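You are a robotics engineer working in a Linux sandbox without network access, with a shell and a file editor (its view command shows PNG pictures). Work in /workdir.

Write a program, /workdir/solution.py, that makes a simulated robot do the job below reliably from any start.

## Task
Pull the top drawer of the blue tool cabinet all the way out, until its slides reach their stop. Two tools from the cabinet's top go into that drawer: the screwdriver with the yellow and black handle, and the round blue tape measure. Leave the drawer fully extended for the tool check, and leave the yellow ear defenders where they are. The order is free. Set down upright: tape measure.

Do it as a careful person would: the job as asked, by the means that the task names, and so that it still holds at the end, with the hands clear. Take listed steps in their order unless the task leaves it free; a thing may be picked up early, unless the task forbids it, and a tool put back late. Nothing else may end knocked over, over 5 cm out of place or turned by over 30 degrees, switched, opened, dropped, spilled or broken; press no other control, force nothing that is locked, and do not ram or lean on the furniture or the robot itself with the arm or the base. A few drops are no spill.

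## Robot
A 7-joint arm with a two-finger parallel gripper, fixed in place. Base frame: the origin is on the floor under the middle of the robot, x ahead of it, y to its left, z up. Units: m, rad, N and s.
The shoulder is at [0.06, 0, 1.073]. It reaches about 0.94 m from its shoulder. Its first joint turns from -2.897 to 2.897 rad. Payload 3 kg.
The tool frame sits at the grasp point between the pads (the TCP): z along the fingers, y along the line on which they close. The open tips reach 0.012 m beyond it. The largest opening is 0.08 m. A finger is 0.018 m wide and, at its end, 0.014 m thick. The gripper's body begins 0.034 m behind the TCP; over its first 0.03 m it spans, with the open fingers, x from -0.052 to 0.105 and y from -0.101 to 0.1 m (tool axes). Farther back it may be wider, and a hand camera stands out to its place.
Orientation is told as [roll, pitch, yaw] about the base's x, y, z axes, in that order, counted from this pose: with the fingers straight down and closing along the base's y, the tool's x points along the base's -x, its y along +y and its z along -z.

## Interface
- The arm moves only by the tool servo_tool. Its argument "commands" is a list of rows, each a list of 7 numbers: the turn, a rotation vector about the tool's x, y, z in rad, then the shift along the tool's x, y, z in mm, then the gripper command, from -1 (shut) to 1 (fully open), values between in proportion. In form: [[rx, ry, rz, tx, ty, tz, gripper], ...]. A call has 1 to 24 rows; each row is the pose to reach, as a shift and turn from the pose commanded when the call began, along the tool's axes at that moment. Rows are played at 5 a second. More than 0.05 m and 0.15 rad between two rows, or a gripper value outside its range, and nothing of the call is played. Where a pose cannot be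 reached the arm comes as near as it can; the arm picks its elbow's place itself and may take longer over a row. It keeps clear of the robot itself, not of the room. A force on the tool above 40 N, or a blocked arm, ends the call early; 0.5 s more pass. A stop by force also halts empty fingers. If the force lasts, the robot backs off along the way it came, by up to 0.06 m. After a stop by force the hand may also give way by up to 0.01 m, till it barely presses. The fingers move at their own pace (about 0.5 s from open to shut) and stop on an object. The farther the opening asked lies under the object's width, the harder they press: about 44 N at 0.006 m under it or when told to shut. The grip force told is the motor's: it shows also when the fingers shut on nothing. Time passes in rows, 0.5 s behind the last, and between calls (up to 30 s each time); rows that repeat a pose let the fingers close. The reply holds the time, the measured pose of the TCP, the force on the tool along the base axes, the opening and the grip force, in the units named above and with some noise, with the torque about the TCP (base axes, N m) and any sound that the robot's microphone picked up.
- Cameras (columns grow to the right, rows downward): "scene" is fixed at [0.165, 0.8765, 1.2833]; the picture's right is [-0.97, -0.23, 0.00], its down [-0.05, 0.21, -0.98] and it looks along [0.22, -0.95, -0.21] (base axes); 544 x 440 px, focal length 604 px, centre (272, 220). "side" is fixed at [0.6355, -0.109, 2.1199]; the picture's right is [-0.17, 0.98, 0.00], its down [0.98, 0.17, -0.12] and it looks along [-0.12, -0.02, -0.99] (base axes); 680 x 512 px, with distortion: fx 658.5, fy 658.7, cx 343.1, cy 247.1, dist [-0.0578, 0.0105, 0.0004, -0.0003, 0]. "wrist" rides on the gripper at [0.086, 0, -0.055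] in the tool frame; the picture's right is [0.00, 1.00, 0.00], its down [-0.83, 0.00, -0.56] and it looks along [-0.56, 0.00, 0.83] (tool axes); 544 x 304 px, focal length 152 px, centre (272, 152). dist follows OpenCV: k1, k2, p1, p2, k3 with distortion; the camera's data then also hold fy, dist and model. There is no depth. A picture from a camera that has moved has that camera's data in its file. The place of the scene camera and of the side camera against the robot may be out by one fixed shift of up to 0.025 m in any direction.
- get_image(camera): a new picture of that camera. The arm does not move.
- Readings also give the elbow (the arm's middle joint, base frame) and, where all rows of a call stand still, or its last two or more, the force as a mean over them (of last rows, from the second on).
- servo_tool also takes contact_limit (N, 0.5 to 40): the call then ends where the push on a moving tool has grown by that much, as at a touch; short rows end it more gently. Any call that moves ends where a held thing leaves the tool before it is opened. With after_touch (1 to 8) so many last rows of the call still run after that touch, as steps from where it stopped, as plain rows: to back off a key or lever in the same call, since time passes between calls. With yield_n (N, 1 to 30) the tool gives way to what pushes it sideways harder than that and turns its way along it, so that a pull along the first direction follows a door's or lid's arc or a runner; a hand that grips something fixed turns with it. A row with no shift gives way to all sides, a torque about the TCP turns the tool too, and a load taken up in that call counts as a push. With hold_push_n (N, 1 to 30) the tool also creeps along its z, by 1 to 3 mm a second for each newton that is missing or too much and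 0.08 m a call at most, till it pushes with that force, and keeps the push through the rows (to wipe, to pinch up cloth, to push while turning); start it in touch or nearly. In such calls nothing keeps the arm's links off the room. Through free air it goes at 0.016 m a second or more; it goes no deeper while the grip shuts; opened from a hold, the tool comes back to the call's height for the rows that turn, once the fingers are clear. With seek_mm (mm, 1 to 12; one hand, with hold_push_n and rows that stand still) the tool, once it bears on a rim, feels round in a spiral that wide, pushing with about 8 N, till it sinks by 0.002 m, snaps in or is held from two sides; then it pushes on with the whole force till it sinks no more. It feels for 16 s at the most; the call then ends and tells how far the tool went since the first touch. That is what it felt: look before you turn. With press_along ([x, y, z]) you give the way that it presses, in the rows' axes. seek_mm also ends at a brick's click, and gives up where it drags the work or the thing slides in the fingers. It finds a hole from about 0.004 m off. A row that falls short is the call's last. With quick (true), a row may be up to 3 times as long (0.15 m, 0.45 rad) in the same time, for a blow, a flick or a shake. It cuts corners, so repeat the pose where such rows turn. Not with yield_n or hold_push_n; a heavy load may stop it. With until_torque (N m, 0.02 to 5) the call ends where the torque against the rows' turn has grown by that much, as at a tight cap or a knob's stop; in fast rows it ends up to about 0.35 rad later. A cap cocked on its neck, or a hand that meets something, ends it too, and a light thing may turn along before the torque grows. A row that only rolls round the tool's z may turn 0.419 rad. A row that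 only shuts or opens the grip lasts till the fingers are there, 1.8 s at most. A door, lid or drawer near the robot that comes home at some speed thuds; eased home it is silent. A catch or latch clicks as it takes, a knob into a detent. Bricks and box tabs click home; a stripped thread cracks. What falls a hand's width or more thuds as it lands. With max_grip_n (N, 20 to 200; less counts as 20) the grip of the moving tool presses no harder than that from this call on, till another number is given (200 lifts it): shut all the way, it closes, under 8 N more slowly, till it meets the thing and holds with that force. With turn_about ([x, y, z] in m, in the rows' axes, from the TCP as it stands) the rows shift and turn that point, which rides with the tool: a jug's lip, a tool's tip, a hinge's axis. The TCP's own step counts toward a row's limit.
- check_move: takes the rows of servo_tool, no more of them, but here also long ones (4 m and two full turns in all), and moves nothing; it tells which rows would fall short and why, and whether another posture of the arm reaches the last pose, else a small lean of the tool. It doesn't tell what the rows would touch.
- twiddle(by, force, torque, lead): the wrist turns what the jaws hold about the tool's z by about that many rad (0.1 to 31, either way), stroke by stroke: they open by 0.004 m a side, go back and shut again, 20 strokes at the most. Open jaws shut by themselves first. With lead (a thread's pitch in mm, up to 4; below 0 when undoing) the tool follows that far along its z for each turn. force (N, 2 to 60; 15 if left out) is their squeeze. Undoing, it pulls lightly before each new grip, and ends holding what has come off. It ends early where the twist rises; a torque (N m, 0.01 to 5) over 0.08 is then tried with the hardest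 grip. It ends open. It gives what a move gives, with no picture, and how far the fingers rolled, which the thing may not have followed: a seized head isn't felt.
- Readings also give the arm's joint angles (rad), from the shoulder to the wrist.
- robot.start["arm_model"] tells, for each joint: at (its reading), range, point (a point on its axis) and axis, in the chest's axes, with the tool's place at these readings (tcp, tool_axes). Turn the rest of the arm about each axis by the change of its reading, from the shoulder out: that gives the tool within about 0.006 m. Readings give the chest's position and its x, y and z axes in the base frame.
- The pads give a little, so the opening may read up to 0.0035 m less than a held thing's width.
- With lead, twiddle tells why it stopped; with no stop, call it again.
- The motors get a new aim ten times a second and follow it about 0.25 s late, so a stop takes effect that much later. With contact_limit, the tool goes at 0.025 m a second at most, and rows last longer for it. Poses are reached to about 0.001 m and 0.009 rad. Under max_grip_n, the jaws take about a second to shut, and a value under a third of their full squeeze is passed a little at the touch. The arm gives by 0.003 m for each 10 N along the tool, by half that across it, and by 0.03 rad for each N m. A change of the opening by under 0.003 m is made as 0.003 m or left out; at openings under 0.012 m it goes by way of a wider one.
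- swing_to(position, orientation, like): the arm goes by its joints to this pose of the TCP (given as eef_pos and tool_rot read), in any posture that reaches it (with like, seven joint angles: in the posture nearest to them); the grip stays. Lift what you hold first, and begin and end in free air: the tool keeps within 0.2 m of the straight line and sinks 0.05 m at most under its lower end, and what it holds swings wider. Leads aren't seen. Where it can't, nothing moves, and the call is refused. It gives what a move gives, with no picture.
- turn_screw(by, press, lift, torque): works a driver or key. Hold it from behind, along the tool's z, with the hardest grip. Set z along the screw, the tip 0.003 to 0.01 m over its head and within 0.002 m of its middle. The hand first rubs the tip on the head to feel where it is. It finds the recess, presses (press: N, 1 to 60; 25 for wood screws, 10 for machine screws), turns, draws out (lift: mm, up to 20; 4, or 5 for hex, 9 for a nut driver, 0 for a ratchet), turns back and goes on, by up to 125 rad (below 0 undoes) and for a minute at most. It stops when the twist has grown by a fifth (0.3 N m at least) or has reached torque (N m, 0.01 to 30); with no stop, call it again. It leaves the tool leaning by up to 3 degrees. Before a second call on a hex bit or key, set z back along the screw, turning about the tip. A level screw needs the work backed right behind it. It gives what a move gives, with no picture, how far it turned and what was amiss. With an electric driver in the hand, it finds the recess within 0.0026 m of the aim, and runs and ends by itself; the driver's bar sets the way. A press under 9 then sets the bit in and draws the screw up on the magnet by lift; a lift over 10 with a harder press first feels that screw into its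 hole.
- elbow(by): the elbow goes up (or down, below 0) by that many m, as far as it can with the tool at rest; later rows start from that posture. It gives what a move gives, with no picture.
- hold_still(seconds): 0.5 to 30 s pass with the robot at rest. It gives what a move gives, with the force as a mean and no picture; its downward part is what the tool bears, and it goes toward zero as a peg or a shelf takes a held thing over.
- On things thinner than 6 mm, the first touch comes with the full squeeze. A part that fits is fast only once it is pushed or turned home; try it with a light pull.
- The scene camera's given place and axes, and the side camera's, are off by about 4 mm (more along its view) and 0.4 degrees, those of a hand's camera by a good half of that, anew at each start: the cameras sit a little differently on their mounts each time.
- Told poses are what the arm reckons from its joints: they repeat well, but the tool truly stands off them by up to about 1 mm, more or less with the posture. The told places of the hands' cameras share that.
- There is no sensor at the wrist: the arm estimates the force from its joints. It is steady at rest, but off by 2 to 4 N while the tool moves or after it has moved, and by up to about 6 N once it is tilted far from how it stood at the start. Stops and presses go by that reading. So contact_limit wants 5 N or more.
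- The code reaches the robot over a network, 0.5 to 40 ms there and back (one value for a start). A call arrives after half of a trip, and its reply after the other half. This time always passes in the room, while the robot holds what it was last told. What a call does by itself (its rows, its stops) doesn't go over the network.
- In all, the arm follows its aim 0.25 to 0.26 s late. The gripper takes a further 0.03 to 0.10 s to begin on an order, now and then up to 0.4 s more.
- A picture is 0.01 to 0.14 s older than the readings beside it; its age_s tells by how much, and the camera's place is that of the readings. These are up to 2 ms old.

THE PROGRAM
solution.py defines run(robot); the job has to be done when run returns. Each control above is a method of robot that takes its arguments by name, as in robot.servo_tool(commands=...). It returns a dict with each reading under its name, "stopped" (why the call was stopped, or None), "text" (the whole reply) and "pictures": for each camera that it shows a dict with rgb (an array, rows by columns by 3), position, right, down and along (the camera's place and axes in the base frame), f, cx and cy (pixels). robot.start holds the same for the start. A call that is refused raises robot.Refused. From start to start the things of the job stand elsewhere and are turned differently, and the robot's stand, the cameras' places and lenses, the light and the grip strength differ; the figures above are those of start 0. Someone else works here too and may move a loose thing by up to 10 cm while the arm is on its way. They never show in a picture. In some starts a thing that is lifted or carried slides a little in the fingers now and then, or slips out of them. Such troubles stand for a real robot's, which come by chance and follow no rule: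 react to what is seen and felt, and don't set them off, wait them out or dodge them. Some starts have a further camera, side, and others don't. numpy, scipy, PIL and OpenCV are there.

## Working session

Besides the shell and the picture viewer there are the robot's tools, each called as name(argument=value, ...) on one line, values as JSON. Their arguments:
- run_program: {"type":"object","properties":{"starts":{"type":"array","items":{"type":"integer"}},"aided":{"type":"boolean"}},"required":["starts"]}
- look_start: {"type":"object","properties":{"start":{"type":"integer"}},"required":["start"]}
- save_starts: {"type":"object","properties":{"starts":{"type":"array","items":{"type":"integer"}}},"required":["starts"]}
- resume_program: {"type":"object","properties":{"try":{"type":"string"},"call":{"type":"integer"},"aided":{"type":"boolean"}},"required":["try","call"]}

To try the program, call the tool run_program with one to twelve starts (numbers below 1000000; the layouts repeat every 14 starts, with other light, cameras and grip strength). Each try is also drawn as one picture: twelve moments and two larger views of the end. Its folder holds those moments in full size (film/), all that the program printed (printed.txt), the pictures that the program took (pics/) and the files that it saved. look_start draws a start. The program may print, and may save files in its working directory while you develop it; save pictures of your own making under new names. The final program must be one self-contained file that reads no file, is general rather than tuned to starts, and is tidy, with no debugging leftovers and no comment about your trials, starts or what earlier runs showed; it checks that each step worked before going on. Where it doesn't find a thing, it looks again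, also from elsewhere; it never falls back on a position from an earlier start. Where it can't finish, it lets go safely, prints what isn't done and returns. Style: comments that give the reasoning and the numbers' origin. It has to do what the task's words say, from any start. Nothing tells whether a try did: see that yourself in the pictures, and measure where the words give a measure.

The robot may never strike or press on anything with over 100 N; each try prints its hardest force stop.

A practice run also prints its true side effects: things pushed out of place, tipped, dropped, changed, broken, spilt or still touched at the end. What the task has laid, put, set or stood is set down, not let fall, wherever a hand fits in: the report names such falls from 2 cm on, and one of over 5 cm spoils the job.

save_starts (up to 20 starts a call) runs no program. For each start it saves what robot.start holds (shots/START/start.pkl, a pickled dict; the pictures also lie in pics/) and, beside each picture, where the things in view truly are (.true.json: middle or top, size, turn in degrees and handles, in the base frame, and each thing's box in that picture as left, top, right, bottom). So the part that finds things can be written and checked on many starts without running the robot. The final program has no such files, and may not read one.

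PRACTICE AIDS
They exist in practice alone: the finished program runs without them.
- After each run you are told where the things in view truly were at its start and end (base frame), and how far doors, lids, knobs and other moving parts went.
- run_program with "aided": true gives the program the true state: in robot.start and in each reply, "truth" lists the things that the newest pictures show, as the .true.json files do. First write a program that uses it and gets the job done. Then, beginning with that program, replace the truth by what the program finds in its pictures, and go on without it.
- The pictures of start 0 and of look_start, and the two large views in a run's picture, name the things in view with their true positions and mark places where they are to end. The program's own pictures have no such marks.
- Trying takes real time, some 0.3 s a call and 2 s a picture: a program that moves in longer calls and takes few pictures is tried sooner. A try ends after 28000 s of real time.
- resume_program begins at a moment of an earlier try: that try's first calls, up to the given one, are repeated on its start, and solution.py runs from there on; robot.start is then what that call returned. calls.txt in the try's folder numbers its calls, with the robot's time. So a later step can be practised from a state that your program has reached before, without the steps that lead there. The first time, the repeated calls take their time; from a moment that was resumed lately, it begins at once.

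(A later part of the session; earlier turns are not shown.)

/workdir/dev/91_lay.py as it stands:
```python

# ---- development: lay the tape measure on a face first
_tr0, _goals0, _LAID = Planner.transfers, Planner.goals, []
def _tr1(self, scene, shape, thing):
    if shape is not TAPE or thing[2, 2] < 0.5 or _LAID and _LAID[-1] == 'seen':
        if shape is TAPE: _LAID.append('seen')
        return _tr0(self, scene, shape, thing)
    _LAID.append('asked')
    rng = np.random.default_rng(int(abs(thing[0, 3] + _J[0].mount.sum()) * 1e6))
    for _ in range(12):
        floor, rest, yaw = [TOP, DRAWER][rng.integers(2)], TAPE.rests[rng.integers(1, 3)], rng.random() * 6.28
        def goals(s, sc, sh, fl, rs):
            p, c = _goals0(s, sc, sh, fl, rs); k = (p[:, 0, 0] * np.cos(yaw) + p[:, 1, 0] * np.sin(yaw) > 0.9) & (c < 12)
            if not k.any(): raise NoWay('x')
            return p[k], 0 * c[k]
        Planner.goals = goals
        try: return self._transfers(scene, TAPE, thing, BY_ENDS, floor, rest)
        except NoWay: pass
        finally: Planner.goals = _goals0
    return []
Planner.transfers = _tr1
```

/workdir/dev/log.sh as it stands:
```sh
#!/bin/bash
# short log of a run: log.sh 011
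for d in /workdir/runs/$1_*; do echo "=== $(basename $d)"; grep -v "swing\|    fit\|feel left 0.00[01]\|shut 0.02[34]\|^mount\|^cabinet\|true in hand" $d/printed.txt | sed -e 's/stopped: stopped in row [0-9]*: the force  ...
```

run_program(starts=[1,3,9,11], aided=true)

```text
start 1: the program ran to its end; ended at 321 s after 164 calls; force stops 0; side effects: none; picture: runs/011_start1/film.png
truly, at the start (base frame, m): top tool cabinet drawer middle [0.671, 0.4, 0.872], slid to 0.0 (shut 0.0, open 0.375); flat screwdriver middle [0.73, 0.146, 0.975], turned 46.0 degrees; tape measure middle [0.803, 0.297, 0.993], turned 4.0 degrees
truly, at the end (base frame, m): top tool cabinet drawer middle [0.296, 0.4, 0.872], slid to 0.375 (shut 0.0, open 0.375); flat screwdriver middle [0.345, 0.555, 0.867], turned -179.0 degrees; top tool cabinet drawer inside top [0.386, 0.4, 0.852], turned -90.0 degrees; tape measure middle [0.466, 0.474, 0.886], turned 180.0 degrees; ear defenders middle [0.714, 0.55, 1.001], turned 20.0 degrees
truly, parts that move: top tool cabinet drawer slides from 0 (shut) to 375 (open) mm: 0 at the start, 0 to 375 on the way, 375 at the end; second tool cabinet drawer slides from 0 (shut) to 375 (open) mm: 0 at the start, 0 to 0 on the way, 0 at the end; third tool cabinet drawer slides from 0 (shut) to 375 (open) mm: 0 at the start, 0 to 0 on the way, 0 at the end; fourth tool cabinet drawer slides from 0 (shut) to 375 (open) mm: 0 at the start, 0 to 0 on the way, 0 at the end
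-1.8 dir [ 0.131  0.119 -0.984] at [ 5.347 -0.593  4.922] lift 0.11 w 0.032 cost 11.8 tilt 10/8 from [-0.1485, 0.2965, 0.9755, -2.3573] goal [0.1352, -0.1496, 0.8675, -0.0011]
  #113 feel left 0.0004 {} [ 0.576  0.401 -0.499  1.826  0.445  0.972 -0.918]
  #114 shut 0.0331
  #119 stopped: stopped in row 7: the force on the tool changed by as much as was asked; the commanded pose now lies on the ro | at [0.3997, 0.5483, 0.8729] F [2.3, -1.7, -0.1] open 0.0331
  #119 feel left 0.0254 {'expected': 0.028} [ 0.998  0.569 -0.005  1.777  0.138  0.871 -2.241]
  #124 swing [ 0.527 -0.377  0.389  2.238  0.148  1.257  0.454] off 0.01
  #127 swing [ 0.625 -0.323  0.152  2.215  0.047  1.248 -0.819] off 0.03
  #130 swing [0.656 0.368 0.002 1.093 0.002 1.677 0.656] off 0.00
  #133 swing [ 0.297  0.485  0.056  0.913 -0.021  1.745 -0.834] off 0.06
    search ['ear  0.54', 'scre 0.81', 'scre -0.05', 'tape -0.43 LYING', 'tape 0.54']
#135 survey ext 0.3735 [0.54  0.399] {'ear defenders': ([0.729, 0.5, 1.001], 23), 'screwdriver': ([0.407, 0.556, 0.867], -176), 'tape measure': ([0.626, 0.212, 0.993], -90)} contents 1883 cpu 77
  #136 swing [-0.086  0.155  0.478  1.733 -0.079  1.271 -1.152] off 0.02
    fit tape measure 0.80
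  #141 approach tape measure [0.626 0.213 0.993] corr [-0.313  0.625  0.   ] 0.9 dir [ 0.  0. -1.] at [-0. -0. 10.] lift 0.04 w 0.032 cost 4.7 tilt 0/0 from [-0.0854, 0.1855, 0.9935, 1.5771] goal [0.0751, -0.0752, 0.8855, -0.0015]
  #143 feel left 0.0009 {} [-0.07   0.258  0.456  1.943 -0.129  0.97  -1.133]
  #144 shut 0.0321
  #148 stopped: stopped in row 8: the force on the tool changed by as much as was asked; the commanded pose now lies on the ro | at [0.4655, 0.4742, 0.8953] F [0.1, -2.2, -1.8] open 0.0319
  #148 feel left 0.0248 {'expected': 0.028} [ 0.44   0.49   0.45   1.927 -0.288  0.785  1.052]
  #153 swing [ 0.518 -0.38   0.396  2.241  0.152  1.253  0.452] off 0.00
  #156 swing [ 0.618 -0.325  0.155  2.215  0.052  1.25  -0.824] off 0.02
  #159 swing [ 0.663  0.374 -0.007  1.086  0.003  1.684  0.658] off 0.01
  #162 swing [ 0.3    0.483  0.049  0.913 -0.019  1.745 -0.84 ] off 0.05
    search ['ear  0.55', 'scre 0.81', 'scre -0.07', 'tape 0.47', 'tape -0.12 LYING']
#164 survey ext 0.3745 [0.54  0.399] {'ear defenders': ([0.728, 0.5, 1.001], 23), 'screwdriver': ([0.406, 0.555, 0.867], -176), 'tape measure': ([0.468, 0.476, 0.885], -175)} contents 2091 cpu 90
Done: the drawer is out at its stop, with the screwdriver and the upright tape measure in it.

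start 3: the program ran to its end; ended at 347 s after 177 calls; force stops 0; side effects: none; picture: runs/011_start3/film.png
truly, at the start (base frame, m): top tool cabinet drawer middle [0.722, 0.268, 0.872], slid to 0.0 (shut 0.0, open 0.375); flat screwdriver middle [0.822, 0.023, 0.975], turned -133.0 degrees; tape measure middle [0.624, 0.169, 0.993], turned -129.0 degrees
truly, at the end (base frame, m): top tool cabinet drawer middle [0.457, 0.533, 0.872], slid to 0.375 (shut 0.0, open 0.375); flat screwdriver middle [0.598, 0.546, 0.867], turned -28.0 degrees; top tool cabinet drawer inside top [0.52, 0.47, 0.852], turned -135.0 degrees; tape measure middle [0.61, 0.468, 0.886], turned 135.0 degrees; ear defenders middle [1.0, 0.202, 1.001], turned -25.0 degrees
truly, parts that move: top tool cabinet drawer slides from 0 (shut) to 375 (open) mm: 0 at the start, 0 to 375 on the way, 375 at the end; second tool cabinet drawer slides from 0 (shut) to 375 (open) mm: 0 at the start, 0 to 0 on the way, 0 at the end; third tool cabinet drawer slides from 0 (shut) to 375 (open) mm: 0 at the start, 0 to 0 on the way, 0 at the end; fourth tool cabinet drawer slides from 0 (shut) to 375 (open) mm: 0 at the start, 0 to 0 on the way, 0 at the end
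 0.   ] 0.4 dir [-0.131  0.    -0.991] at [ 6.653 -0.     4.957] lift 0.04 w 0.032 cost 5.0 tilt 8/8 from [-0.3733, 0.0454, 0.9755, 1.5638] goal [0.2099, -0.0899, 0.8675, -2.8789]
  #126 feel left 0.0003 {} [ 0.047  0.906  0.023  0.942  0.07   1.197 -0.737]
  #127 shut 0.0325
  #132 stopped: stopped in row 7: the force on the tool changed by as much as was asked; the commanded pose now lies on the ro | at [0.5501, 0.5704, 0.8724] F [-0.2, -2.1, 2.1] open 0.0325
  #132 feel left 0.0250 {'expected': 0.028} [ 0.545  0.946  0.44   1.211 -0.257  1.077 -1.672]
  #137 swing [ 0.459  0.105  0.417  1.751 -0.047  1.29   0.494] off 0.06
  #140 swing [ 0.372  0.103  0.407  1.754 -0.038  1.292 -0.396] off 0.07
  #143 swing [ 0.297  0.216  0.195  1.318 -0.04   1.609  0.878] off 0.04
  #146 swing [-0.002  0.145  0.117  1.414 -0.016  1.587 -0.674] off 0.12
    search ['ear  0.47', 'scre 0.79', 'scre 0.06', 'tape -0.00 ONEND', 'tape 0.46']
#148 survey ext 0.3750 [0.63  0.362] {'ear defenders': ([0.971, 0.158, 1.001], -28), 'screwdriver': ([0.542, 0.576, 0.867], -31), 'tape measure': ([0.654, 0.054, 0.993], -165)} contents 1436 cpu 93
  #149 swing [ 0.178  0.113 -0.094  1.765  0.017  1.264 -0.173] off 0.12
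    fit tape measure 0.77
  #154 approach tape measure [0.654 0.053 0.993] corr [-0.   -1.25  0.  ] 0.0 dir [ 0.  0. -1.] at [ 0.  0. 10.] lift 0.04 w 0.032 cost 4.4 tilt 0/0 from [-0.2361, 0.2014, 0.9935, 1.0435] goal [0.09, -0.0598, 0.8855, 0.0003]
  #156 feel left 0.0004 {} [ 0.271  0.218 -0.194  1.972  0.058  0.96  -0.204]
  #157 shut 0.0319
  #161 stopped: stopped in row 8: the force on the tool changed by as much as was asked; the commanded pose now lies on the ro | at [0.6087, 0.4684, 0.8953] F [1.1, -2.1, -2.3] open 0.0319
  #161 feel left 0.0248 {'expected': 0.028} [ 0.74   0.726 -0.042  1.454  0.03   0.963  1.482]
  #166 swing [ 0.785  0.159  0.115  1.669 -0.023  1.314  0.904] off 0.12
  #169 swing [ 0.639  0.096  0.127  1.752 -0.01   1.292 -0.414] off 0.13
  #172 swing [ 0.517  0.218 -0.068  1.309  0.014  1.618  0.845] off 0.07
  #175 swing [ 0.216  0.147 -0.129  1.408  0.021  1.59  -0.7  ] off 0.09
    search ['ear  0.47', 'scre 0.77', 'scre 0.06', 'tape 0.46', 'tape 0.00']
#177 survey ext 0.3750 [0.63  0.362] {'ear defenders': ([0.972, 0.158, 1.001], -25), 'screwdriver': ([0.543, 0.575, 0.867], -31), 'tape measure': ([0.61, 0.469, 0.885], 139)} contents 1504 cpu 108
Done: the drawer is out at its stop, with the screwdriver and the upright tape measure in it.

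start 9: the program ran to its end; ended at 906 s after 521 calls; force stops 1, the hardest at 65 N; side effects: none; picture: runs/011_start9/film.png
truly, at the start (base frame, m): top tool cabinet drawer middle [0.671, 0.4, 0.872], slid to 0.0 (shut 0.0, open 0.375); flat screwdriver middle [0.65, 0.334, 0.975], turned 78.0 degrees; tape measure middle [0.851, 0.098, 0.993], turned 164.0 degrees
truly, at the end (base frame, m): top tool cabinet drawer middle [0.296, 0.4, 0.872], slid to 0.375 (shut 0.0, open 0.375); flat screwdriver middle [0.33, 0.547, 0.867], turned 165.0 degrees; top tool cabinet drawer inside top [0.386, 0.4, 0.852], turned -90.0 degrees; tape measure middle [0.857, 0.095, 0.993], turned 161.0 degrees
truly, parts that move: top tool cabinet drawer slides from 0 (shut) to 375 (open) mm: 0 at the start, 0 to 375 on the way, 375 at the end; second tool cabinet drawer slides from 0 (shut) to 375 (open) mm: 0 at the start, 0 to 0 on the way, 0 at the end; third tool cabinet drawer slides from 0 (shut) to 375 (open) mm: 0 at the start, 0 to 0 on the way, 0 at the end; fourth tool cabinet drawer slides from 0 (shut) to 375 (open) mm: 0 at the start, 0 to 0 on the way, 0 at the end
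ape measure 0.44
Setback: the screwdriver is no longer where it was; looking again.
  #468 swing [ 0.173 -0.463  0.684  2.232  0.297  1.288  0.326] off 0.00
  #471 swing [ 0.325 -0.351  0.412  2.213  0.15   1.255 -0.902] off 0.02
  #474 swing [ 0.445  0.384  0.302  1.086 -0.108  1.688  0.712] off 0.02
  #477 swing [ 0.129  0.51   0.344  0.897 -0.166  1.758 -0.775] off 0.01
    search ['ear  0.44', 'scre 0.72', 'scre 0.15', 'tape -0.56 LYING', 'tape 0.47']
#479 survey ext 0.3745 [0.541 0.399] {'ear defenders': ([0.936, 0.499, 1.001], 18), 'screwdriver': ([0.389, 0.53, 0.867], 167), 'tape measure': ([0.856, 0.096, 0.993], 163)} contents 1749 cpu 274
  #480 swing [-0.4    0.637  0.384  1.15   0.709  1.271 -1.56 ] off 0.01
    fit tape measure 0.33
Setback: the screwdriver is no longer where it was; looking again.
  #487 refused the robot refused a call (it found no way there; nothing moved)
  #488 refused the robot refused a call (it found no way there; nothing moved)
  #489 swing [-0.307 -0.258  1.089  1.995  0.237  1.279  0.307] off 0.01
  #492 swing [ 0.019 -0.417  0.672  2.206  0.269  1.283 -1.004] off 0.02
  #495 swing [ 0.44   0.386  0.311  1.082 -0.112  1.691  0.714] off 0.03
  #498 swing [ 0.122  0.508  0.353  0.902 -0.169  1.754 -0.775] off 0.02
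    search ['ear  0.42', 'scre 0.74', 'scre 0.07', 'tape 0.00 LYING', 'tape 0.45']
#500 survey ext 0.3745 [0.541 0.399] {'ear defenders': ([0.936, 0.5, 1.001], 17), 'screwdriver': ([0.39, 0.53, 0.867], 166), 'tape measure': ([0.855, 0.094, 0.993], 158)} contents 1659 cpu 288
  #501 swing [ 0.047  0.579 -0.305  1.215  1.11   1.339 -1.646] off 0.01
    fit tape measure 0.36
Setback: the screwdriver is no longer where it was; looking again.
  #508 refused the robot refused a call (it found no way there; nothing moved)
  #509 refused the robot refused a call (it found no way there; nothing moved)
  #510 swing [ 0.482 -0.119  0.38   1.998  0.044  1.257  0.454] off 0.05
  #513 swing [ 0.56  -0.326  0.209  2.215  0.066  1.244 -0.834] off 0.03
  #516 swing [ 0.661  0.37  -0.003  1.091  0.     1.681  0.656] off 0.00
  #519 swing [ 0.3    0.496  0.052  0.892 -0.023  1.758 -0.836] off 0.05
    search ['ear  0.43', 'scre 0.72', 'scre 0.16', 'tape 0.00 LYING', 'tape 0.47']
#521 survey ext 0.3735 [0.541 0.399] {'ear defenders': ([0.935, 0.499, 1.001], 17), 'screwdriver': ([0.389, 0.53, 0.867], 166), 'tape measure': ([0.857, 0.096, 0.993], 163)} contents 1672 cpu 299
Not done: the tape measure is not upright in the drawer.

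start 11: the program ran to its end; ended at 255 s after 134 calls; force stops 0; side effects: none; picture: runs/011_start11/film.png
truly, at the start (base frame, m): top tool cabinet drawer middle [0.722, 0.126, 0.872], slid to 0.0 (shut 0.0, open 0.375); flat screwdriver middle [0.671, 0.142, 0.975], turned -148.0 degrees; tape measure middle [0.745, -0.183, 0.993], turned 93.0 degrees
truly, at the end (base frame, m): top tool cabinet drawer middle [0.457, 0.392, 0.872], slid to 0.375 (shut 0.0, open 0.375); flat screwdriver middle [0.584, 0.41, 0.867], turned -61.0 degrees; top tool cabinet drawer inside top [0.52, 0.328, 0.852], turned -135.0 degrees; tape measure middle [0.692, 0.408, 0.886], turned 75.0 degrees; ear defenders middle [0.924, 0.136, 1.001], turned -25.0 degrees
truly, parts that move: top tool cabinet drawer slides from 0 (shut) to 375 (open) mm: 0 at the start, 0 to 375 on the way, 375 at the end; second tool cabinet drawer slides from 0 (shut) to 375 (open) mm: 0 at the start, 0 to 0 on the way, 0 at the end; third tool cabinet drawer slides from 0 (shut) to 375 (open) mm: 0 at the start, 0 to 0 on the way, 0 at the end; fourth tool cabinet drawer slides from 0 (shut) to 375 (open) mm: 0 at the start, 0 to 0 on the way, 0 at the end
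  0.859 -1.107]
  #82 swing [ 0.119 -0.244  0.443  2.117  0.11   1.244 -0.264] off 0.04
  #85 swing [ 0.157 -0.035  0.339  1.911  0.01   1.265 -1.477] off 0.11
  #88 swing [ 0.049  0.421  0.051  1.012 -0.017  1.71   0.096] off 0.05
  #91 swing [-0.01   0.546  0.03   0.813 -0.012  1.785 -0.777] off 0.03
    search ['ear  0.46', 'scre 0.83', 'scre -0.04', 'tape -0.12', 'tape 0.00 LYING']
#93 survey ext 0.3750 [0.628 0.217] {'ear defenders': ([0.899, 0.092, 1.001], -23), 'screwdriver': ([0.553, 0.464, 0.867], -62)} contents 1387 cpu 45
  #94 swing [ 0.372 -0.115  0.356  1.998  0.044  1.25   1.105] off 0.08
  #97 swing [ 0.468 -0.222  0.18   2.117  0.042  1.239  0.239] off 0.01
  #100 swing [ 0.187  0.606 -0.07   0.714  0.044  1.819  0.927] off 0.07
  #103 swing [0.075 0.421 0.009 1.011 0.    1.714 0.079] off 0.01
    search ['ear  0.59', 'scre 0.82', 'scre -0.02', 'tape -0.68 ONEND', 'tape 0.21 LYING']
#105 survey ext 0.3750 [0.629 0.217] {'ear defenders': ([0.899, 0.092, 1.001], -23), 'screwdriver': ([0.553, 0.464, 0.867], -63), 'tape measure': ([0.516, -0.04, 0.976], 92)} contents 1656 cpu 56
  #106 swing [-0.712  0.44   0.85   1.424 -0.258  2.072 -3.021] off 0.02
    fit tape measure 0.65
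  #111 approach tape measure [ 0.516 -0.039  0.976] corr [-0.002  1.307  0.   ] 0.4 dir [-0.    -0.793 -0.609] at [-0.    14.52   7.305] lift 0.06 w 0.068 cost 15.3 tilt 38/53 from [-0.0998, 0.262, 0.9765, -0.7492] goal [0.09, -0.1795, 0.8855, -1.0501]
  #113 feel left 0.0004 {} [-0.822  0.358  0.838  1.922 -0.241  1.651 -3.044]
  #114 shut 0.0714
  #118 stopped: stopped in row 7: the force on the tool changed by as much as was asked; the commanded pose now lies on the ro | at [0.6781, 0.412, 0.8937] F [0.1, -1.0, 0.1] open 0.0714
  #118 feel left 0.0259 {'expected': 0.028} [ 0.225  0.782  0.585  1.663 -1.707  0.981 -1.089]
  #123 swing [ 0.26  -0.115  0.463  1.993  0.054  1.25   1.094] off 0.03
  #126 swing [ 0.227 -0.232  0.398  2.11   0.094  1.244  0.19 ] off 0.02
  #129 swing [ 0.136  0.656  0.042  0.623 -0.026  1.866  0.948] off 0.04
  #132 swing [ 0.058  0.433  0.037  0.993 -0.01   1.719  0.091] off 0.04
    search ['ear  0.58', 'scre 0.81', 'scre 0.01', 'tape 0.43', 'tape -0.13']
#134 survey ext 0.3750 [0.631 0.218] {'ear defenders': ([0.899, 0.092, 1.001], -22), 'screwdriver': ([0.554, 0.464, 0.867], -63), 'tape measure': ([0.694, 0.407, 0.885], 76)} contents 1653 cpu 74
Done: the drawer is out at its stop, with the screwdriver and the upright tape measure in it.
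```

```bash
cd /workdir && dev/log.sh 011 250 | awk '/^===/{n=0} {n++; if(n<42) print}'
```

```text
=== 011_start1
    search ['ear  0.61', 'scre 0.67', 'tape 0.46']
#12 survey ext 0.0000 [0.54  0.398] {ED: ([0.729, 0.5, 1.001], 23), SD: ([0.689, 0.102, 0.975], 46), TM: ([0.803, 0.295, 0.993], 3)} contents 13112 cpu 7
  #20 touch | at [0.1355, 0.458, 0.9163] F [0.3, 0.2, -2.3] open 0.0238
  #20 feel left 0.0199 {'limit': 12, 'expected': 0.021} [ 1.499  0.51   0.386  2.251 -1.386  1.848  1.211]
    search ['ear  0.50', 'scre -0.22', 'scre 0.68', 'tape -1.00', 'tape 0.47']
#36 survey ext 0.3745 [0.54  0.398] {ED: ([0.729, 0.501, 1.001], 22), SD: ([0.69, 0.102, 0.975], 47), TM: ([0.802, 0.295, 0.993], 5)} contents 1805 cpu 17
Setback: the arm has no way to get there; looking again.
    search ['ear  0.51', 'scre -0.25', 'scre 0.67', 'tape -1.00', 'tape 0.46']
#48 survey ext 0.3745 [0.54  0.398] {ED: ([0.728, 0.5, 1.001], 23), SD: ([0.689, 0.102, 0.975], 46), TM: ([0.802, 0.295, 0.993], 4)} contents 1750 cpu 30
  #54 approach tape measure [0.803 0.296 0.993] corr [1.67  1.605 0.   ] 2.7 dir [ 0.     0.5   -0.866] at [ 0.    -9.     6.928] lift 0.04 w 0.068 cost 5.7 tilt 30/60 from [-0.2628, 0.1025, 0.9935, -3.0177] goal [-0.175, 0.14, 0.9765, -2.0955]
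  #57 shut 0.0714
  #60 touch | at [0.71, 0.2615, 0.9874] F [0.9, -0.4, -2.2] open 0.0714
  #60 feel left 0.0269 {'expected': 0.028} [ 0.583  0.438 -0.07   1.862 -1.442  0.836 -1.023]
    search ['ear  0.54', 'scre -0.16', 'scre 0.66', 'tape -0.43 ONEND', 'tape 0.39 LYING']
#76 survey ext 0.3745 [0.54  0.399] {ED: ([0.729, 0.501, 1.001], 23), SD: ([0.689, 0.102, 0.975], 46), TM: ([0.717, 0.257, 0.976], 62)} contents 1792 cpu 46
  #82 approach tape measure [0.715 0.259 0.976] corr [-1.49   2.318  0.   ] -1.3 dir [ 0.     0.609 -0.793] at [ 0.    -9.87   6.347] lift 0.04 w 0.068 cost 18.2 tilt 53/38 from [-0.175, 0.14, 0.9765, -2.0894] goal [-0.085, 0.1853, 0.9935, 1.5699]
  #85 shut 0.0712
  #89 touch | at [0.6159, 0.2136, 1.0016] F [-0.7, -1.2, -2.3] open 0.0712
  #89 feel left 0.0268 {'expected': 0.028} [ 0.695  0.098 -0.396  2.321 -0.997  0.18   1.257]
    search ['ear  0.52', 'scre -0.21', 'scre 0.67', 'tape -1.00', 'tape 0.57']
#105 survey ext 0.3735 [0.54  0.399] {ED: ([0.729, 0.501, 1.001], 23), SD: ([0.69, 0.102, 0.975], 47), TM: ([0.626, 0.213, 0.993], -87)} contents 1884 cpu 65
  #111 approach screwdriver [0.689 0.103 0.975] corr [-0.205  0.495  0.   ] -1.8 dir [ 0.131  0.119 -0.984] at [ 5.347 -0.593  4.922] lift 0.11 w 0.032 cost 11.8 tilt 10/8 from [-0.1485, 0.2965, 0.9755, -2.3573] goal [0.1352, -0.1496, 0.8675, -0.0011
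  #114 shut 0.0331
  #119 touch | at [0.3997, 0.5483, 0.8729] F [2.3, -1.7, -0.1] open 0.0331
  #119 feel left 0.0254 {'expected': 0.028} [ 0.998  0.569 -0.005  1.777  0.138  0.871 -2.241]
    search ['ear  0.54', 'scre 0.81', 'scre -0.05', 'tape -0.43 LYING', 'tape 0.54']
#135 survey ext 0.3735 [0.54  0.399] {ED: ([0.729, 0.5, 1.001], 23), SD: ([0.407, 0.556, 0.867], -176), TM: ([0.626, 0.212, 0.993], -90)} contents 1883 cpu 77
  #141 approach tape measure [0.626 0.213 0.993] corr [-0.313  0.625  0.   ] 0.9 dir [ 0.  0. -1.] at [-0. -0. 10.] lift 0.04 w 0.032 cost 4.7 tilt 0/0 from [-0.0854, 0.1855, 0.9935, 1.5771] goal [0.0751, -0.0752, 0.8855, -0.0015]
  #144 shut 0.0321
  #148 touch | at [0.4655, 0.4742, 0.8953] F [0.1, -2.2, -1.8] open 0.0319
  #148 feel left 0.0248 {'expected': 0.028} [ 0.44   0.49   0.45   1.927 -0.288  0.785  1.052]
    search ['ear  0.55', 'scre 0.81', 'scre -0.07', 'tape 0.47', 'tape -0.12 LYING']
#164 survey ext 0.3745 [0.54  0.399] {ED: ([0.728, 0.5, 1.001], 23), SD: ([0.406, 0.555, 0.867], -176), TM: ([0.468, 0.476, 0.885], -175)} contents 2091 cpu 90
Done: the drawer is out at its stop, with the screwdriver and the upright tape measure in it.
=== 011_start11
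    search ['ear  0.59', 'scre 0.85', 'tape 0.48']
#12 survey ext 0.0000 [0.628 0.217] {ED: ([0.899, 0.093, 1.001], -23), SD: ([0.722, 0.173, 0.975], -148), TM: ([0.749, -0.181, 0.993], 101)} contents 13112 cpu 6
  #20 touch | at [0.2992, 0.461, 0.9159] F [2.5, 0.1, -0.7] open 0.024
  #20 feel left 0.0199 {'limit': 12, 'expected': 0.021} [ 1.344  0.777  0.145  1.7   -1.056  2.039  1.061]
    search ['ear  0.52', 'scre -0.21', 'scre 0.85', 'tape -0.47 LYING', 'tape 0.48']
#36 survey ext 0.3750 [0.628 0.218] {ED: ([0.9, 0.093, 1.001], -23), SD: ([0.722, 0.174, 0.975], -148), TM: ([0.749, -0.181, 0.993], 102)} contents 1493 cpu 16
  #42 approach tape measure [ 0.745 -0.184  0.993] corr [-4.516 -2.535  0.   ] -5.8 dir [ 0.    -0.5   -0.866] at [-0.     9.     6.928] lift 0.04 w 0.068 cost 5.2 tilt 30/60 from [-0.366, 0.2034, 0.9935, -0.6831] goal [-0.1002, 0.261, 0.9765, -0.786
  #45 shut 0.0714
  #48 touch | at [0.5221, -0.037, 0.9877] F [-5.2, 1.1, 0.3] open 0.0714
  #48 feel left 0.0272 {'expected': 0.028} [ 0.005  0.527 -0.072  1.614 -0.035  2.046 -0.075]
    search ['ear  0.54', 'scre -0.20', 'scre 0.85', 'tape -0.47 LYING', 'tape 0.11 LYING']
#64 survey ext 0.3750 [0.629 0.218] {ED: ([0.899, 0.093, 1.001], -23), SD: ([0.723, 0.174, 0.975], -148)} contents 1560 cpu 31
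  #70 approach screwdriver [0.723 0.172 0.975] corr [ 0.216 -1.402  0.   ] -1.8 dir [ 0.  0. -1.] at [6. 0. 2.] lift 0.04 w 0.032 cost 2.9 tilt 0/0 from [-0.0988, -0.0347, 0.9755, 1.3087] goal [0.2251, -0.1208, 0.8675, 2.8776]
  #73 shut 0.0324
  #77 touch | at [0.5571, 0.4573, 0.8685] F [-0.8, 0.7, 2.4] open 0.0327
  #77 feel left 0.0240 {'expected': 0.028} [ 0.321  0.695  0.489  1.689 -0.41   0.859 -1.107]
    search ['ear  0.46', 'scre 0.83', 'scre -0.04', 'tape -0.12', 'tape 0.00 LYING']
#93 survey ext 0.3750 [0.628 0.217] {ED: ([0.899, 0.092, 1.001], -23), SD: ([0.553, 0.464, 0.867], -62)} contents 1387 cpu 45
    search ['ear  0.59', 'scre 0.82', 'scre -0.02', 'tape -0.68 ONEND', 'tape 0.21 LYING']
#105 survey ext 0.3750 [0.629 0.217] {ED: ([0.899, 0.092, 1.001], -23), SD: ([0.553, 0.464, 0.867], -63), TM: ([0.516, -0.04, 0.976], 92)} contents 1656 cpu 56
  #111 approach tape measure [ 0.516 -0.039  0.976] corr [-0.002  1.307  0.   ] 0.4 dir [-0.    -0.793 -0.609] at [-0.    14.52   7.305] lift 0.06 w 0.068 cost 15.3 tilt 38/53 from [-0.0998, 0.262, 0.9765, -0.7492] goal [0.09, -0.1795, 0.8855, -1.050
  #114 shut 0.0714
  #118 touch | at [0.6781, 0.412, 0.8937] F [0.1, -1.0, 0.1] open 0.0714
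  #118 feel left 0.0259 {'expected': 0.028} [ 0.225  0.782  0.585  1.663 -1.707  0.981 -1.089]
    search ['ear  0.58', 'scre 0.81', 'scre 0.01', 'tape 0.43', 'tape -0.13']
#134 survey ext 0.3750 [0.631 0.218] {ED: ([0.899, 0.092, 1.001], -22), SD: ([0.554, 0.464, 0.867], -63), TM: ([0.694, 0.407, 0.885], 76)} contents 1653 cpu 74
Done: the drawer is out at its stop, with the screwdriver and the upright tape measure in it.
=== 011_start3
    search ['ear  0.53', 'scre 0.75', 'tape 0.50']
#12 survey ext 0.0005 [0.63  0.362] {ED: ([0.973, 0.159, 1.001], -24), SD: ([0.862, 0.068, 0.975], -136), TM: ([0.622, 0.171, 0.993], -129)} contents 13112 cpu 6
  #20 touch | at [0.2157, 0.5214, 0.9156] F [5.5, -5.2, 0.6] open 0.0239
  #20 feel left 0.0191 {'limit': 12, 'expected': 0.021} [ 1.536  0.937  0.099  1.4   -0.963  2.182  0.993]
    search ['ear  0.47', 'scre -0.13', 'scre 0.77', 'tape -1.00', 'tape 0.50']
#36 survey ext 0.3750 [0.63  0.362] {ED: ([0.973, 0.157, 1.001], -27), SD: ([0.862, 0.068, 0.975], -136), TM: ([0.623, 0.171, 0.993], -129)} contents 1505 cpu 16
  #42 approach tape measure [0.622 0.171 0.993] corr [-1.317  0.228  0.   ] 0.9 dir [-0.     0.866 -0.5  ] at [ 0.    -6.928  4.   ] lift 0.04 w 0.068 cost 4.8 tilt 60/30 from [-0.129, 0.141, 0.9935, 1.6931] goal [-0.13, 0.2002, 0.9765, 2.6194]
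  #45 shut 0.0716
  #48 touch | at [0.5838, 0.1293, 0.9861] F [1.2, -0.4, -3.0] open 0.0716
  #48 feel left 0.0277 {'expected': 0.028} [ 0.002  0.398  0.281  1.721 -0.094  1.564 -3.089]
    search ['ear  0.47', 'scre -0.14', 'scre 0.78', 'tape -1.00', 'tape 0.49 LYING']
#64 survey ext 0.3750 [0.63  0.362] {ED: ([0.97, 0.156, 1.001], -28), SD: ([0.862, 0.067, 0.975], -136), TM: ([0.579, 0.13, 0.976], -74)} contents 1504 cpu 35
Setback: the tape measure is no longer where it was; looking again.
    search ['ear  0.47', 'scre -0.14', 'scre 0.76', 'tape -0.06 ONEND', 'tape 0.49 LYING']
#90 survey ext 0.3750 [0.63  0.362] {ED: ([0.973, 0.159, 1.001], -25), SD: ([0.862, 0.067, 0.975], -136), TM: ([0.586, 0.188, 0.976], -73)} contents 1482 cpu 62
  #96 approach tape measure [0.585 0.187 0.976] corr [-1.17  -1.552  0.   ] -4.5 dir [-0.     0.866 -0.5  ] at [ 0.    -6.928  4.   ] lift 0.04 w 0.068 cost 16.8 tilt 30/60 from [-0.0919, 0.1559, 0.9765, 2.5758] goal [-0.235, 0.2, 0.9935, 1.048]
  #99 shut 0.0716
  #102 touch | at [0.6533, 0.0609, 0.9971] F [2.4, -3.3, -2.0] open 0.0716
  #102 feel left 0.0246 {'expected': 0.028} [-0.239  0.428  0.691  1.943 -1.29   1.499 -0.812]
    search ['ear  0.46', 'scre -0.12', 'scre 0.76', 'tape -0.02 ONEND', 'tape 0.47']
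#118 survey ext 0.3750 [0.63  0.362] {ED: ([0.972, 0.158, 1.001], -28), SD: ([0.862, 0.068, 0.975], -136), TM: ([0.654, 0.054, 0.993], -165)} contents 1446 cpu 81
  #124 approach screwdriver [0.862 0.066 0.975] corr [-0.276 -2.225  0.   ] 0.4 dir [-0.131  0.    -0.991] at [ 6.653 -0.     4.957] lift 0.04 w 0.032 cost 5.0 tilt 8/8 from [-0.3733, 0.0454, 0.9755, 1.5638] goal [0.2099, -0.0899, 0.8675, -2.8789]
  #127 shut 0.0325
  #132 touch | at [0.5501, 0.5704, 0.8724] F [-0.2, -2.1, 2.1] open 0.0325
  #132 feel left 0.0250 {'expected': 0.028} [ 0.545  0.946  0.44   1.211 -0.257  1.077 -1.672]
    search ['ear  0.47', 'scre 0.79', 'scre 0.06', 'tape -0.00 ONEND', 'tape 0.46']
#148 survey ext 0.3750 [0.63  0.362] {ED: ([0.971, 0.158, 1.001], -28), SD: ([0.542, 0.576, 0.867], -31), TM: ([0.654, 0.054, 0.993], -165)} contents 1436 cpu 93
  #154 approach tape measure [0.654 0.053 0.993] corr [-0.   -1.25  0.  ] 0.0 dir [ 0.  0. -1.] at [ 0.  0. 10.] lift 0.04 w 0.032 cost 4.4 tilt 0/0 from [-0.2361, 0.2014, 0.9935, 1.0435] goal [0.09, -0.0598, 0.8855, 0.0003]
  #157 shut 0.0319
  #161 touch | at [0.6087, 0.4684, 0.8953] F [1.1, -2.1, -2.3] open 0.0319
  #161 feel left 0.0248 {'expected': 0.028} [ 0.74   0.726 -0.042  1.454  0.03   0.963  1.482]
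    search ['ear  0.47', 'scre 0.77', 'scre 0.06', 'tape 0.46', 'tape 0.00']
#177 survey ext 0.3750 [0.63  0.362] {ED: ([0.972, 0.158, 1.001], -25), SD: ([0.543, 0.575, 0.867], -31), TM: ([0.61, 0.469, 0.885], 139)} contents 1504 cpu 108
Done: the drawer is out at its stop, with the screwdriver and the upright tape measure in it.
=== 011_start9
    search ['ear  0.49', 'scre 0.59', 'tape 0.46']
#12 survey ext 0.0000 [0.541 0.399] {ED: ([0.936, 0.499, 1.001], 19), SD: ([0.637, 0.273, 0.975], 78), TM: ([0.85, 0.099, 0.993], 166)} contents 13112 cpu 7
  #20 touch | at [0.1356, 0.4591, 0.9159] F [6.1, -0.8, 3.4] open 0.0238
  #20 feel left 0.0198 {'limit': 12, 'expected': 0.021} [ 1.504  0.517  0.379  2.239 -1.379  1.85   1.208]
    search ['ear  0.42', 'scre -1.00', 'scre 0.61', 'tape -0.56 LYING', 'tape 0.46']
#36 survey ext 0.3745 [0.541 0.399] {ED: ([0.935, 0.499, 1.001], 17), SD: ([0.636, 0.274, 0.975], 78), TM: ([0.851, 0.099, 0.993], 166)} contents 1722 cpu 17
Setback: the ear defenders is no longer where it was; looking again.
  #44 refused the robot refused a call (it found no way there; nothing moved)
  #45 refused the robot refused a call (it found no way there; nothing moved)
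    search ['ear  0.43', 'scre 0.00', 'scre 0.62', 'tape 0.00 LYING', 'tape 0.47']
#57 survey ext 0.3745 [0.541 0.399] {ED: ([0.936, 0.499, 1.001], 18), SD: ([0.636, 0.273, 0.975], 78), TM: ([0.851, 0.099, 0.993], 167)} contents 1933 cpu 29
Setback: the ear defenders is no longer where it was; looking again.
  #65 refused the robot refused a call (it found no way there; nothing moved)
  #66 refused the robot refused a call (it found no way there; nothing moved)
    search ['ear  0.41', 'scre 0.00', 'scre 0.62', 'tape 0.00', 'tape 0.49']
#78 survey ext 0.3745 [0.541 0.399] {ED: ([0.935, 0.501, 1.001], 15), SD: ([0.636, 0.274, 0.975], 78), TM: ([0.85, 0.098, 0.993], 163)} contents 1915 cpu 44
  #84 approach tape measure [0.854 0.098 0.993] corr [3.281 0.786 0.   ] -4.5 dir [ 0.    -0.793 -0.609] at [0.    6.347 4.87 ] lift 0.04 w 0.068 cost 5.3 tilt 53/38 from [-0.3134, 0.3001, 0.9935, -0.3693] goal [-0.19, 0.2592, 0.9765, 0.2618]
  #87 shut 0.0724
  #88 stopped: stopped in row 4: the held thing left the tool; the commanded pose is now the measured one | at [0.8518, 0.0922, 1.0415] F [0.4, -1.8, 0.1] open 0.0
Setback: the arm did not get where it was sent (stopped in row 4: the held thing left the tool; the commanded pose is now the measured one); looking again.
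  #93 refused the robot refused a call (it found no way there; nothing moved)
  #94 refused the robot refused a call (it found no way there; nothing moved)
    search ['ear  0.42', 'scre 0.00', 'scre 0.61', 'tape 0.00 LYING', 'tape 0.46']
#106 survey ext 0.3745 [0.541 0.399] {ED: ([0.935, 0.499, 1.001], 17), SD: ([0.635, 0.273, 0.975], 77), TM: ([0.856, 0.094, 0.993], 158)} contents 2018 cpu 60
  #119 approach screwdriver [0.682 0.252 0.975] corr [ 0.137 -1.592  0.   ] -1.3 dir [ 0.  0. -1.] at [6. 0. 2.] lift 0.04 w 0.032 cost 3.6 tilt 0/0 from [-0.1411, 0.1469, 0.9755, -1.7979] goal [0.15, -0.1349, 0.8675, -0.2623]
  #122 shut 0.033
  #126 touch | at [0.3852, 0.535, 0.8679] F [-1.7, 0.7, 0.8] open 0.032
  #126 feel left 0.0234 {'expected': 0.028} [ 0.7    0.529  0.342  1.922 -0.258  0.733 -1.688]
    search ['ear  0.44', 'scre 0.72', 'scre 0.16', 'tape -0.57 LYING', 'tape 0.47']
#142 survey ext 0.3745 [0.541 0.399] {ED: ([0.936, 0.499, 1.001], 18), SD: ([0.389, 0.53, 0.867], 166), TM: ([0.856, 0.096, 0.993], 163)} contents 1869 cpu 74
Setback: the screwdriver is no longer where it was; looking again.
  #150 refused the robot refused a call (it found no way there; nothing moved)
  #151 refused the robot refused a call (it found no way there; nothing moved)
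    search ['ear  0.45', 'scre 0.72', 'scre 0.14', 'tape 0.00 LYING', 'tape 0.46']
#163 survey ext 0.3745 [0.541 0.399] {ED: ([0.934, 0.5, 1.001], 19), SD: ([0.389, 0.53, 0.867], 166), TM: ([0.856, 0.094, 0.993], 158)} contents 1997 cpu 87
Setback: the screwdriver is no longer where it was; looking again.
  #171 refused the robot refused a call (it found no way there; nothing moved)
  #172 refused the robot refused a call (it found no way there; nothing moved)
    search ['ear  0.43', 'scre 0.72', 'scre 0.08', 'tape 0.00', 'tape 0.44']
#184 survey ext 0.3745 [0.541 0.399] {ED: ([0.934, 0.5, 1.001], 20), SD: ([0.39, 0.531, 0.867], 166), TM: ([0.855, 0.094, 0.993], 157)} contents 1949 cpu 98
```

```bash
cd /workdir && ls && ls src dev runs && wc -l src/* && cat build.sh
```

```text
build.sh
dev
pics
runs
shots
solution.py
src
start0
summ.py
dev:
90_debug.py
91_lay.py
E.npy
base.py
c1.py
ev.py
h1.py
h2.py
kin_test.py
log.sh
mont.py
p1.py
p2.py
p3.py
t1.py
t2.py
t3.py
t4.py
t5.py
t6.py
t7.py
t8.py
tri.py

runs:
002_start1
003_start1
004_start0
004_start2
004_start3
004_start4
004_start5
004_start6
004_start7
005_start13
006_start5
008_start1
009_start0
009_start2
009_start3
009_start4
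009_start5
009_start6
010_start0
010_start4
010_start7
010_start8
011_start1
011_start11
011_start3
011_start9

src:
10_head.py
20_see.py
30_arm.py
40_plan.py
50_job.py
  125 src/10_head.py
  382 src/20_see.py
  145 src/30_arm.py
  314 src/40_plan.py
  280 src/50_job.py
 1246 total
#!/bin/bash
cd /workdir
case "$1" in
  final) cat src/*.py > solution.py;;
  lay) cat src/*.py dev/90_debug.py dev/91_lay.py > solution.py;;
  *) cat src/*.py dev/90_debug.py > solution.py;;
esac
python -c "import ast;ast.parse(open('solution.py').read())" && wc -l solution.py
```

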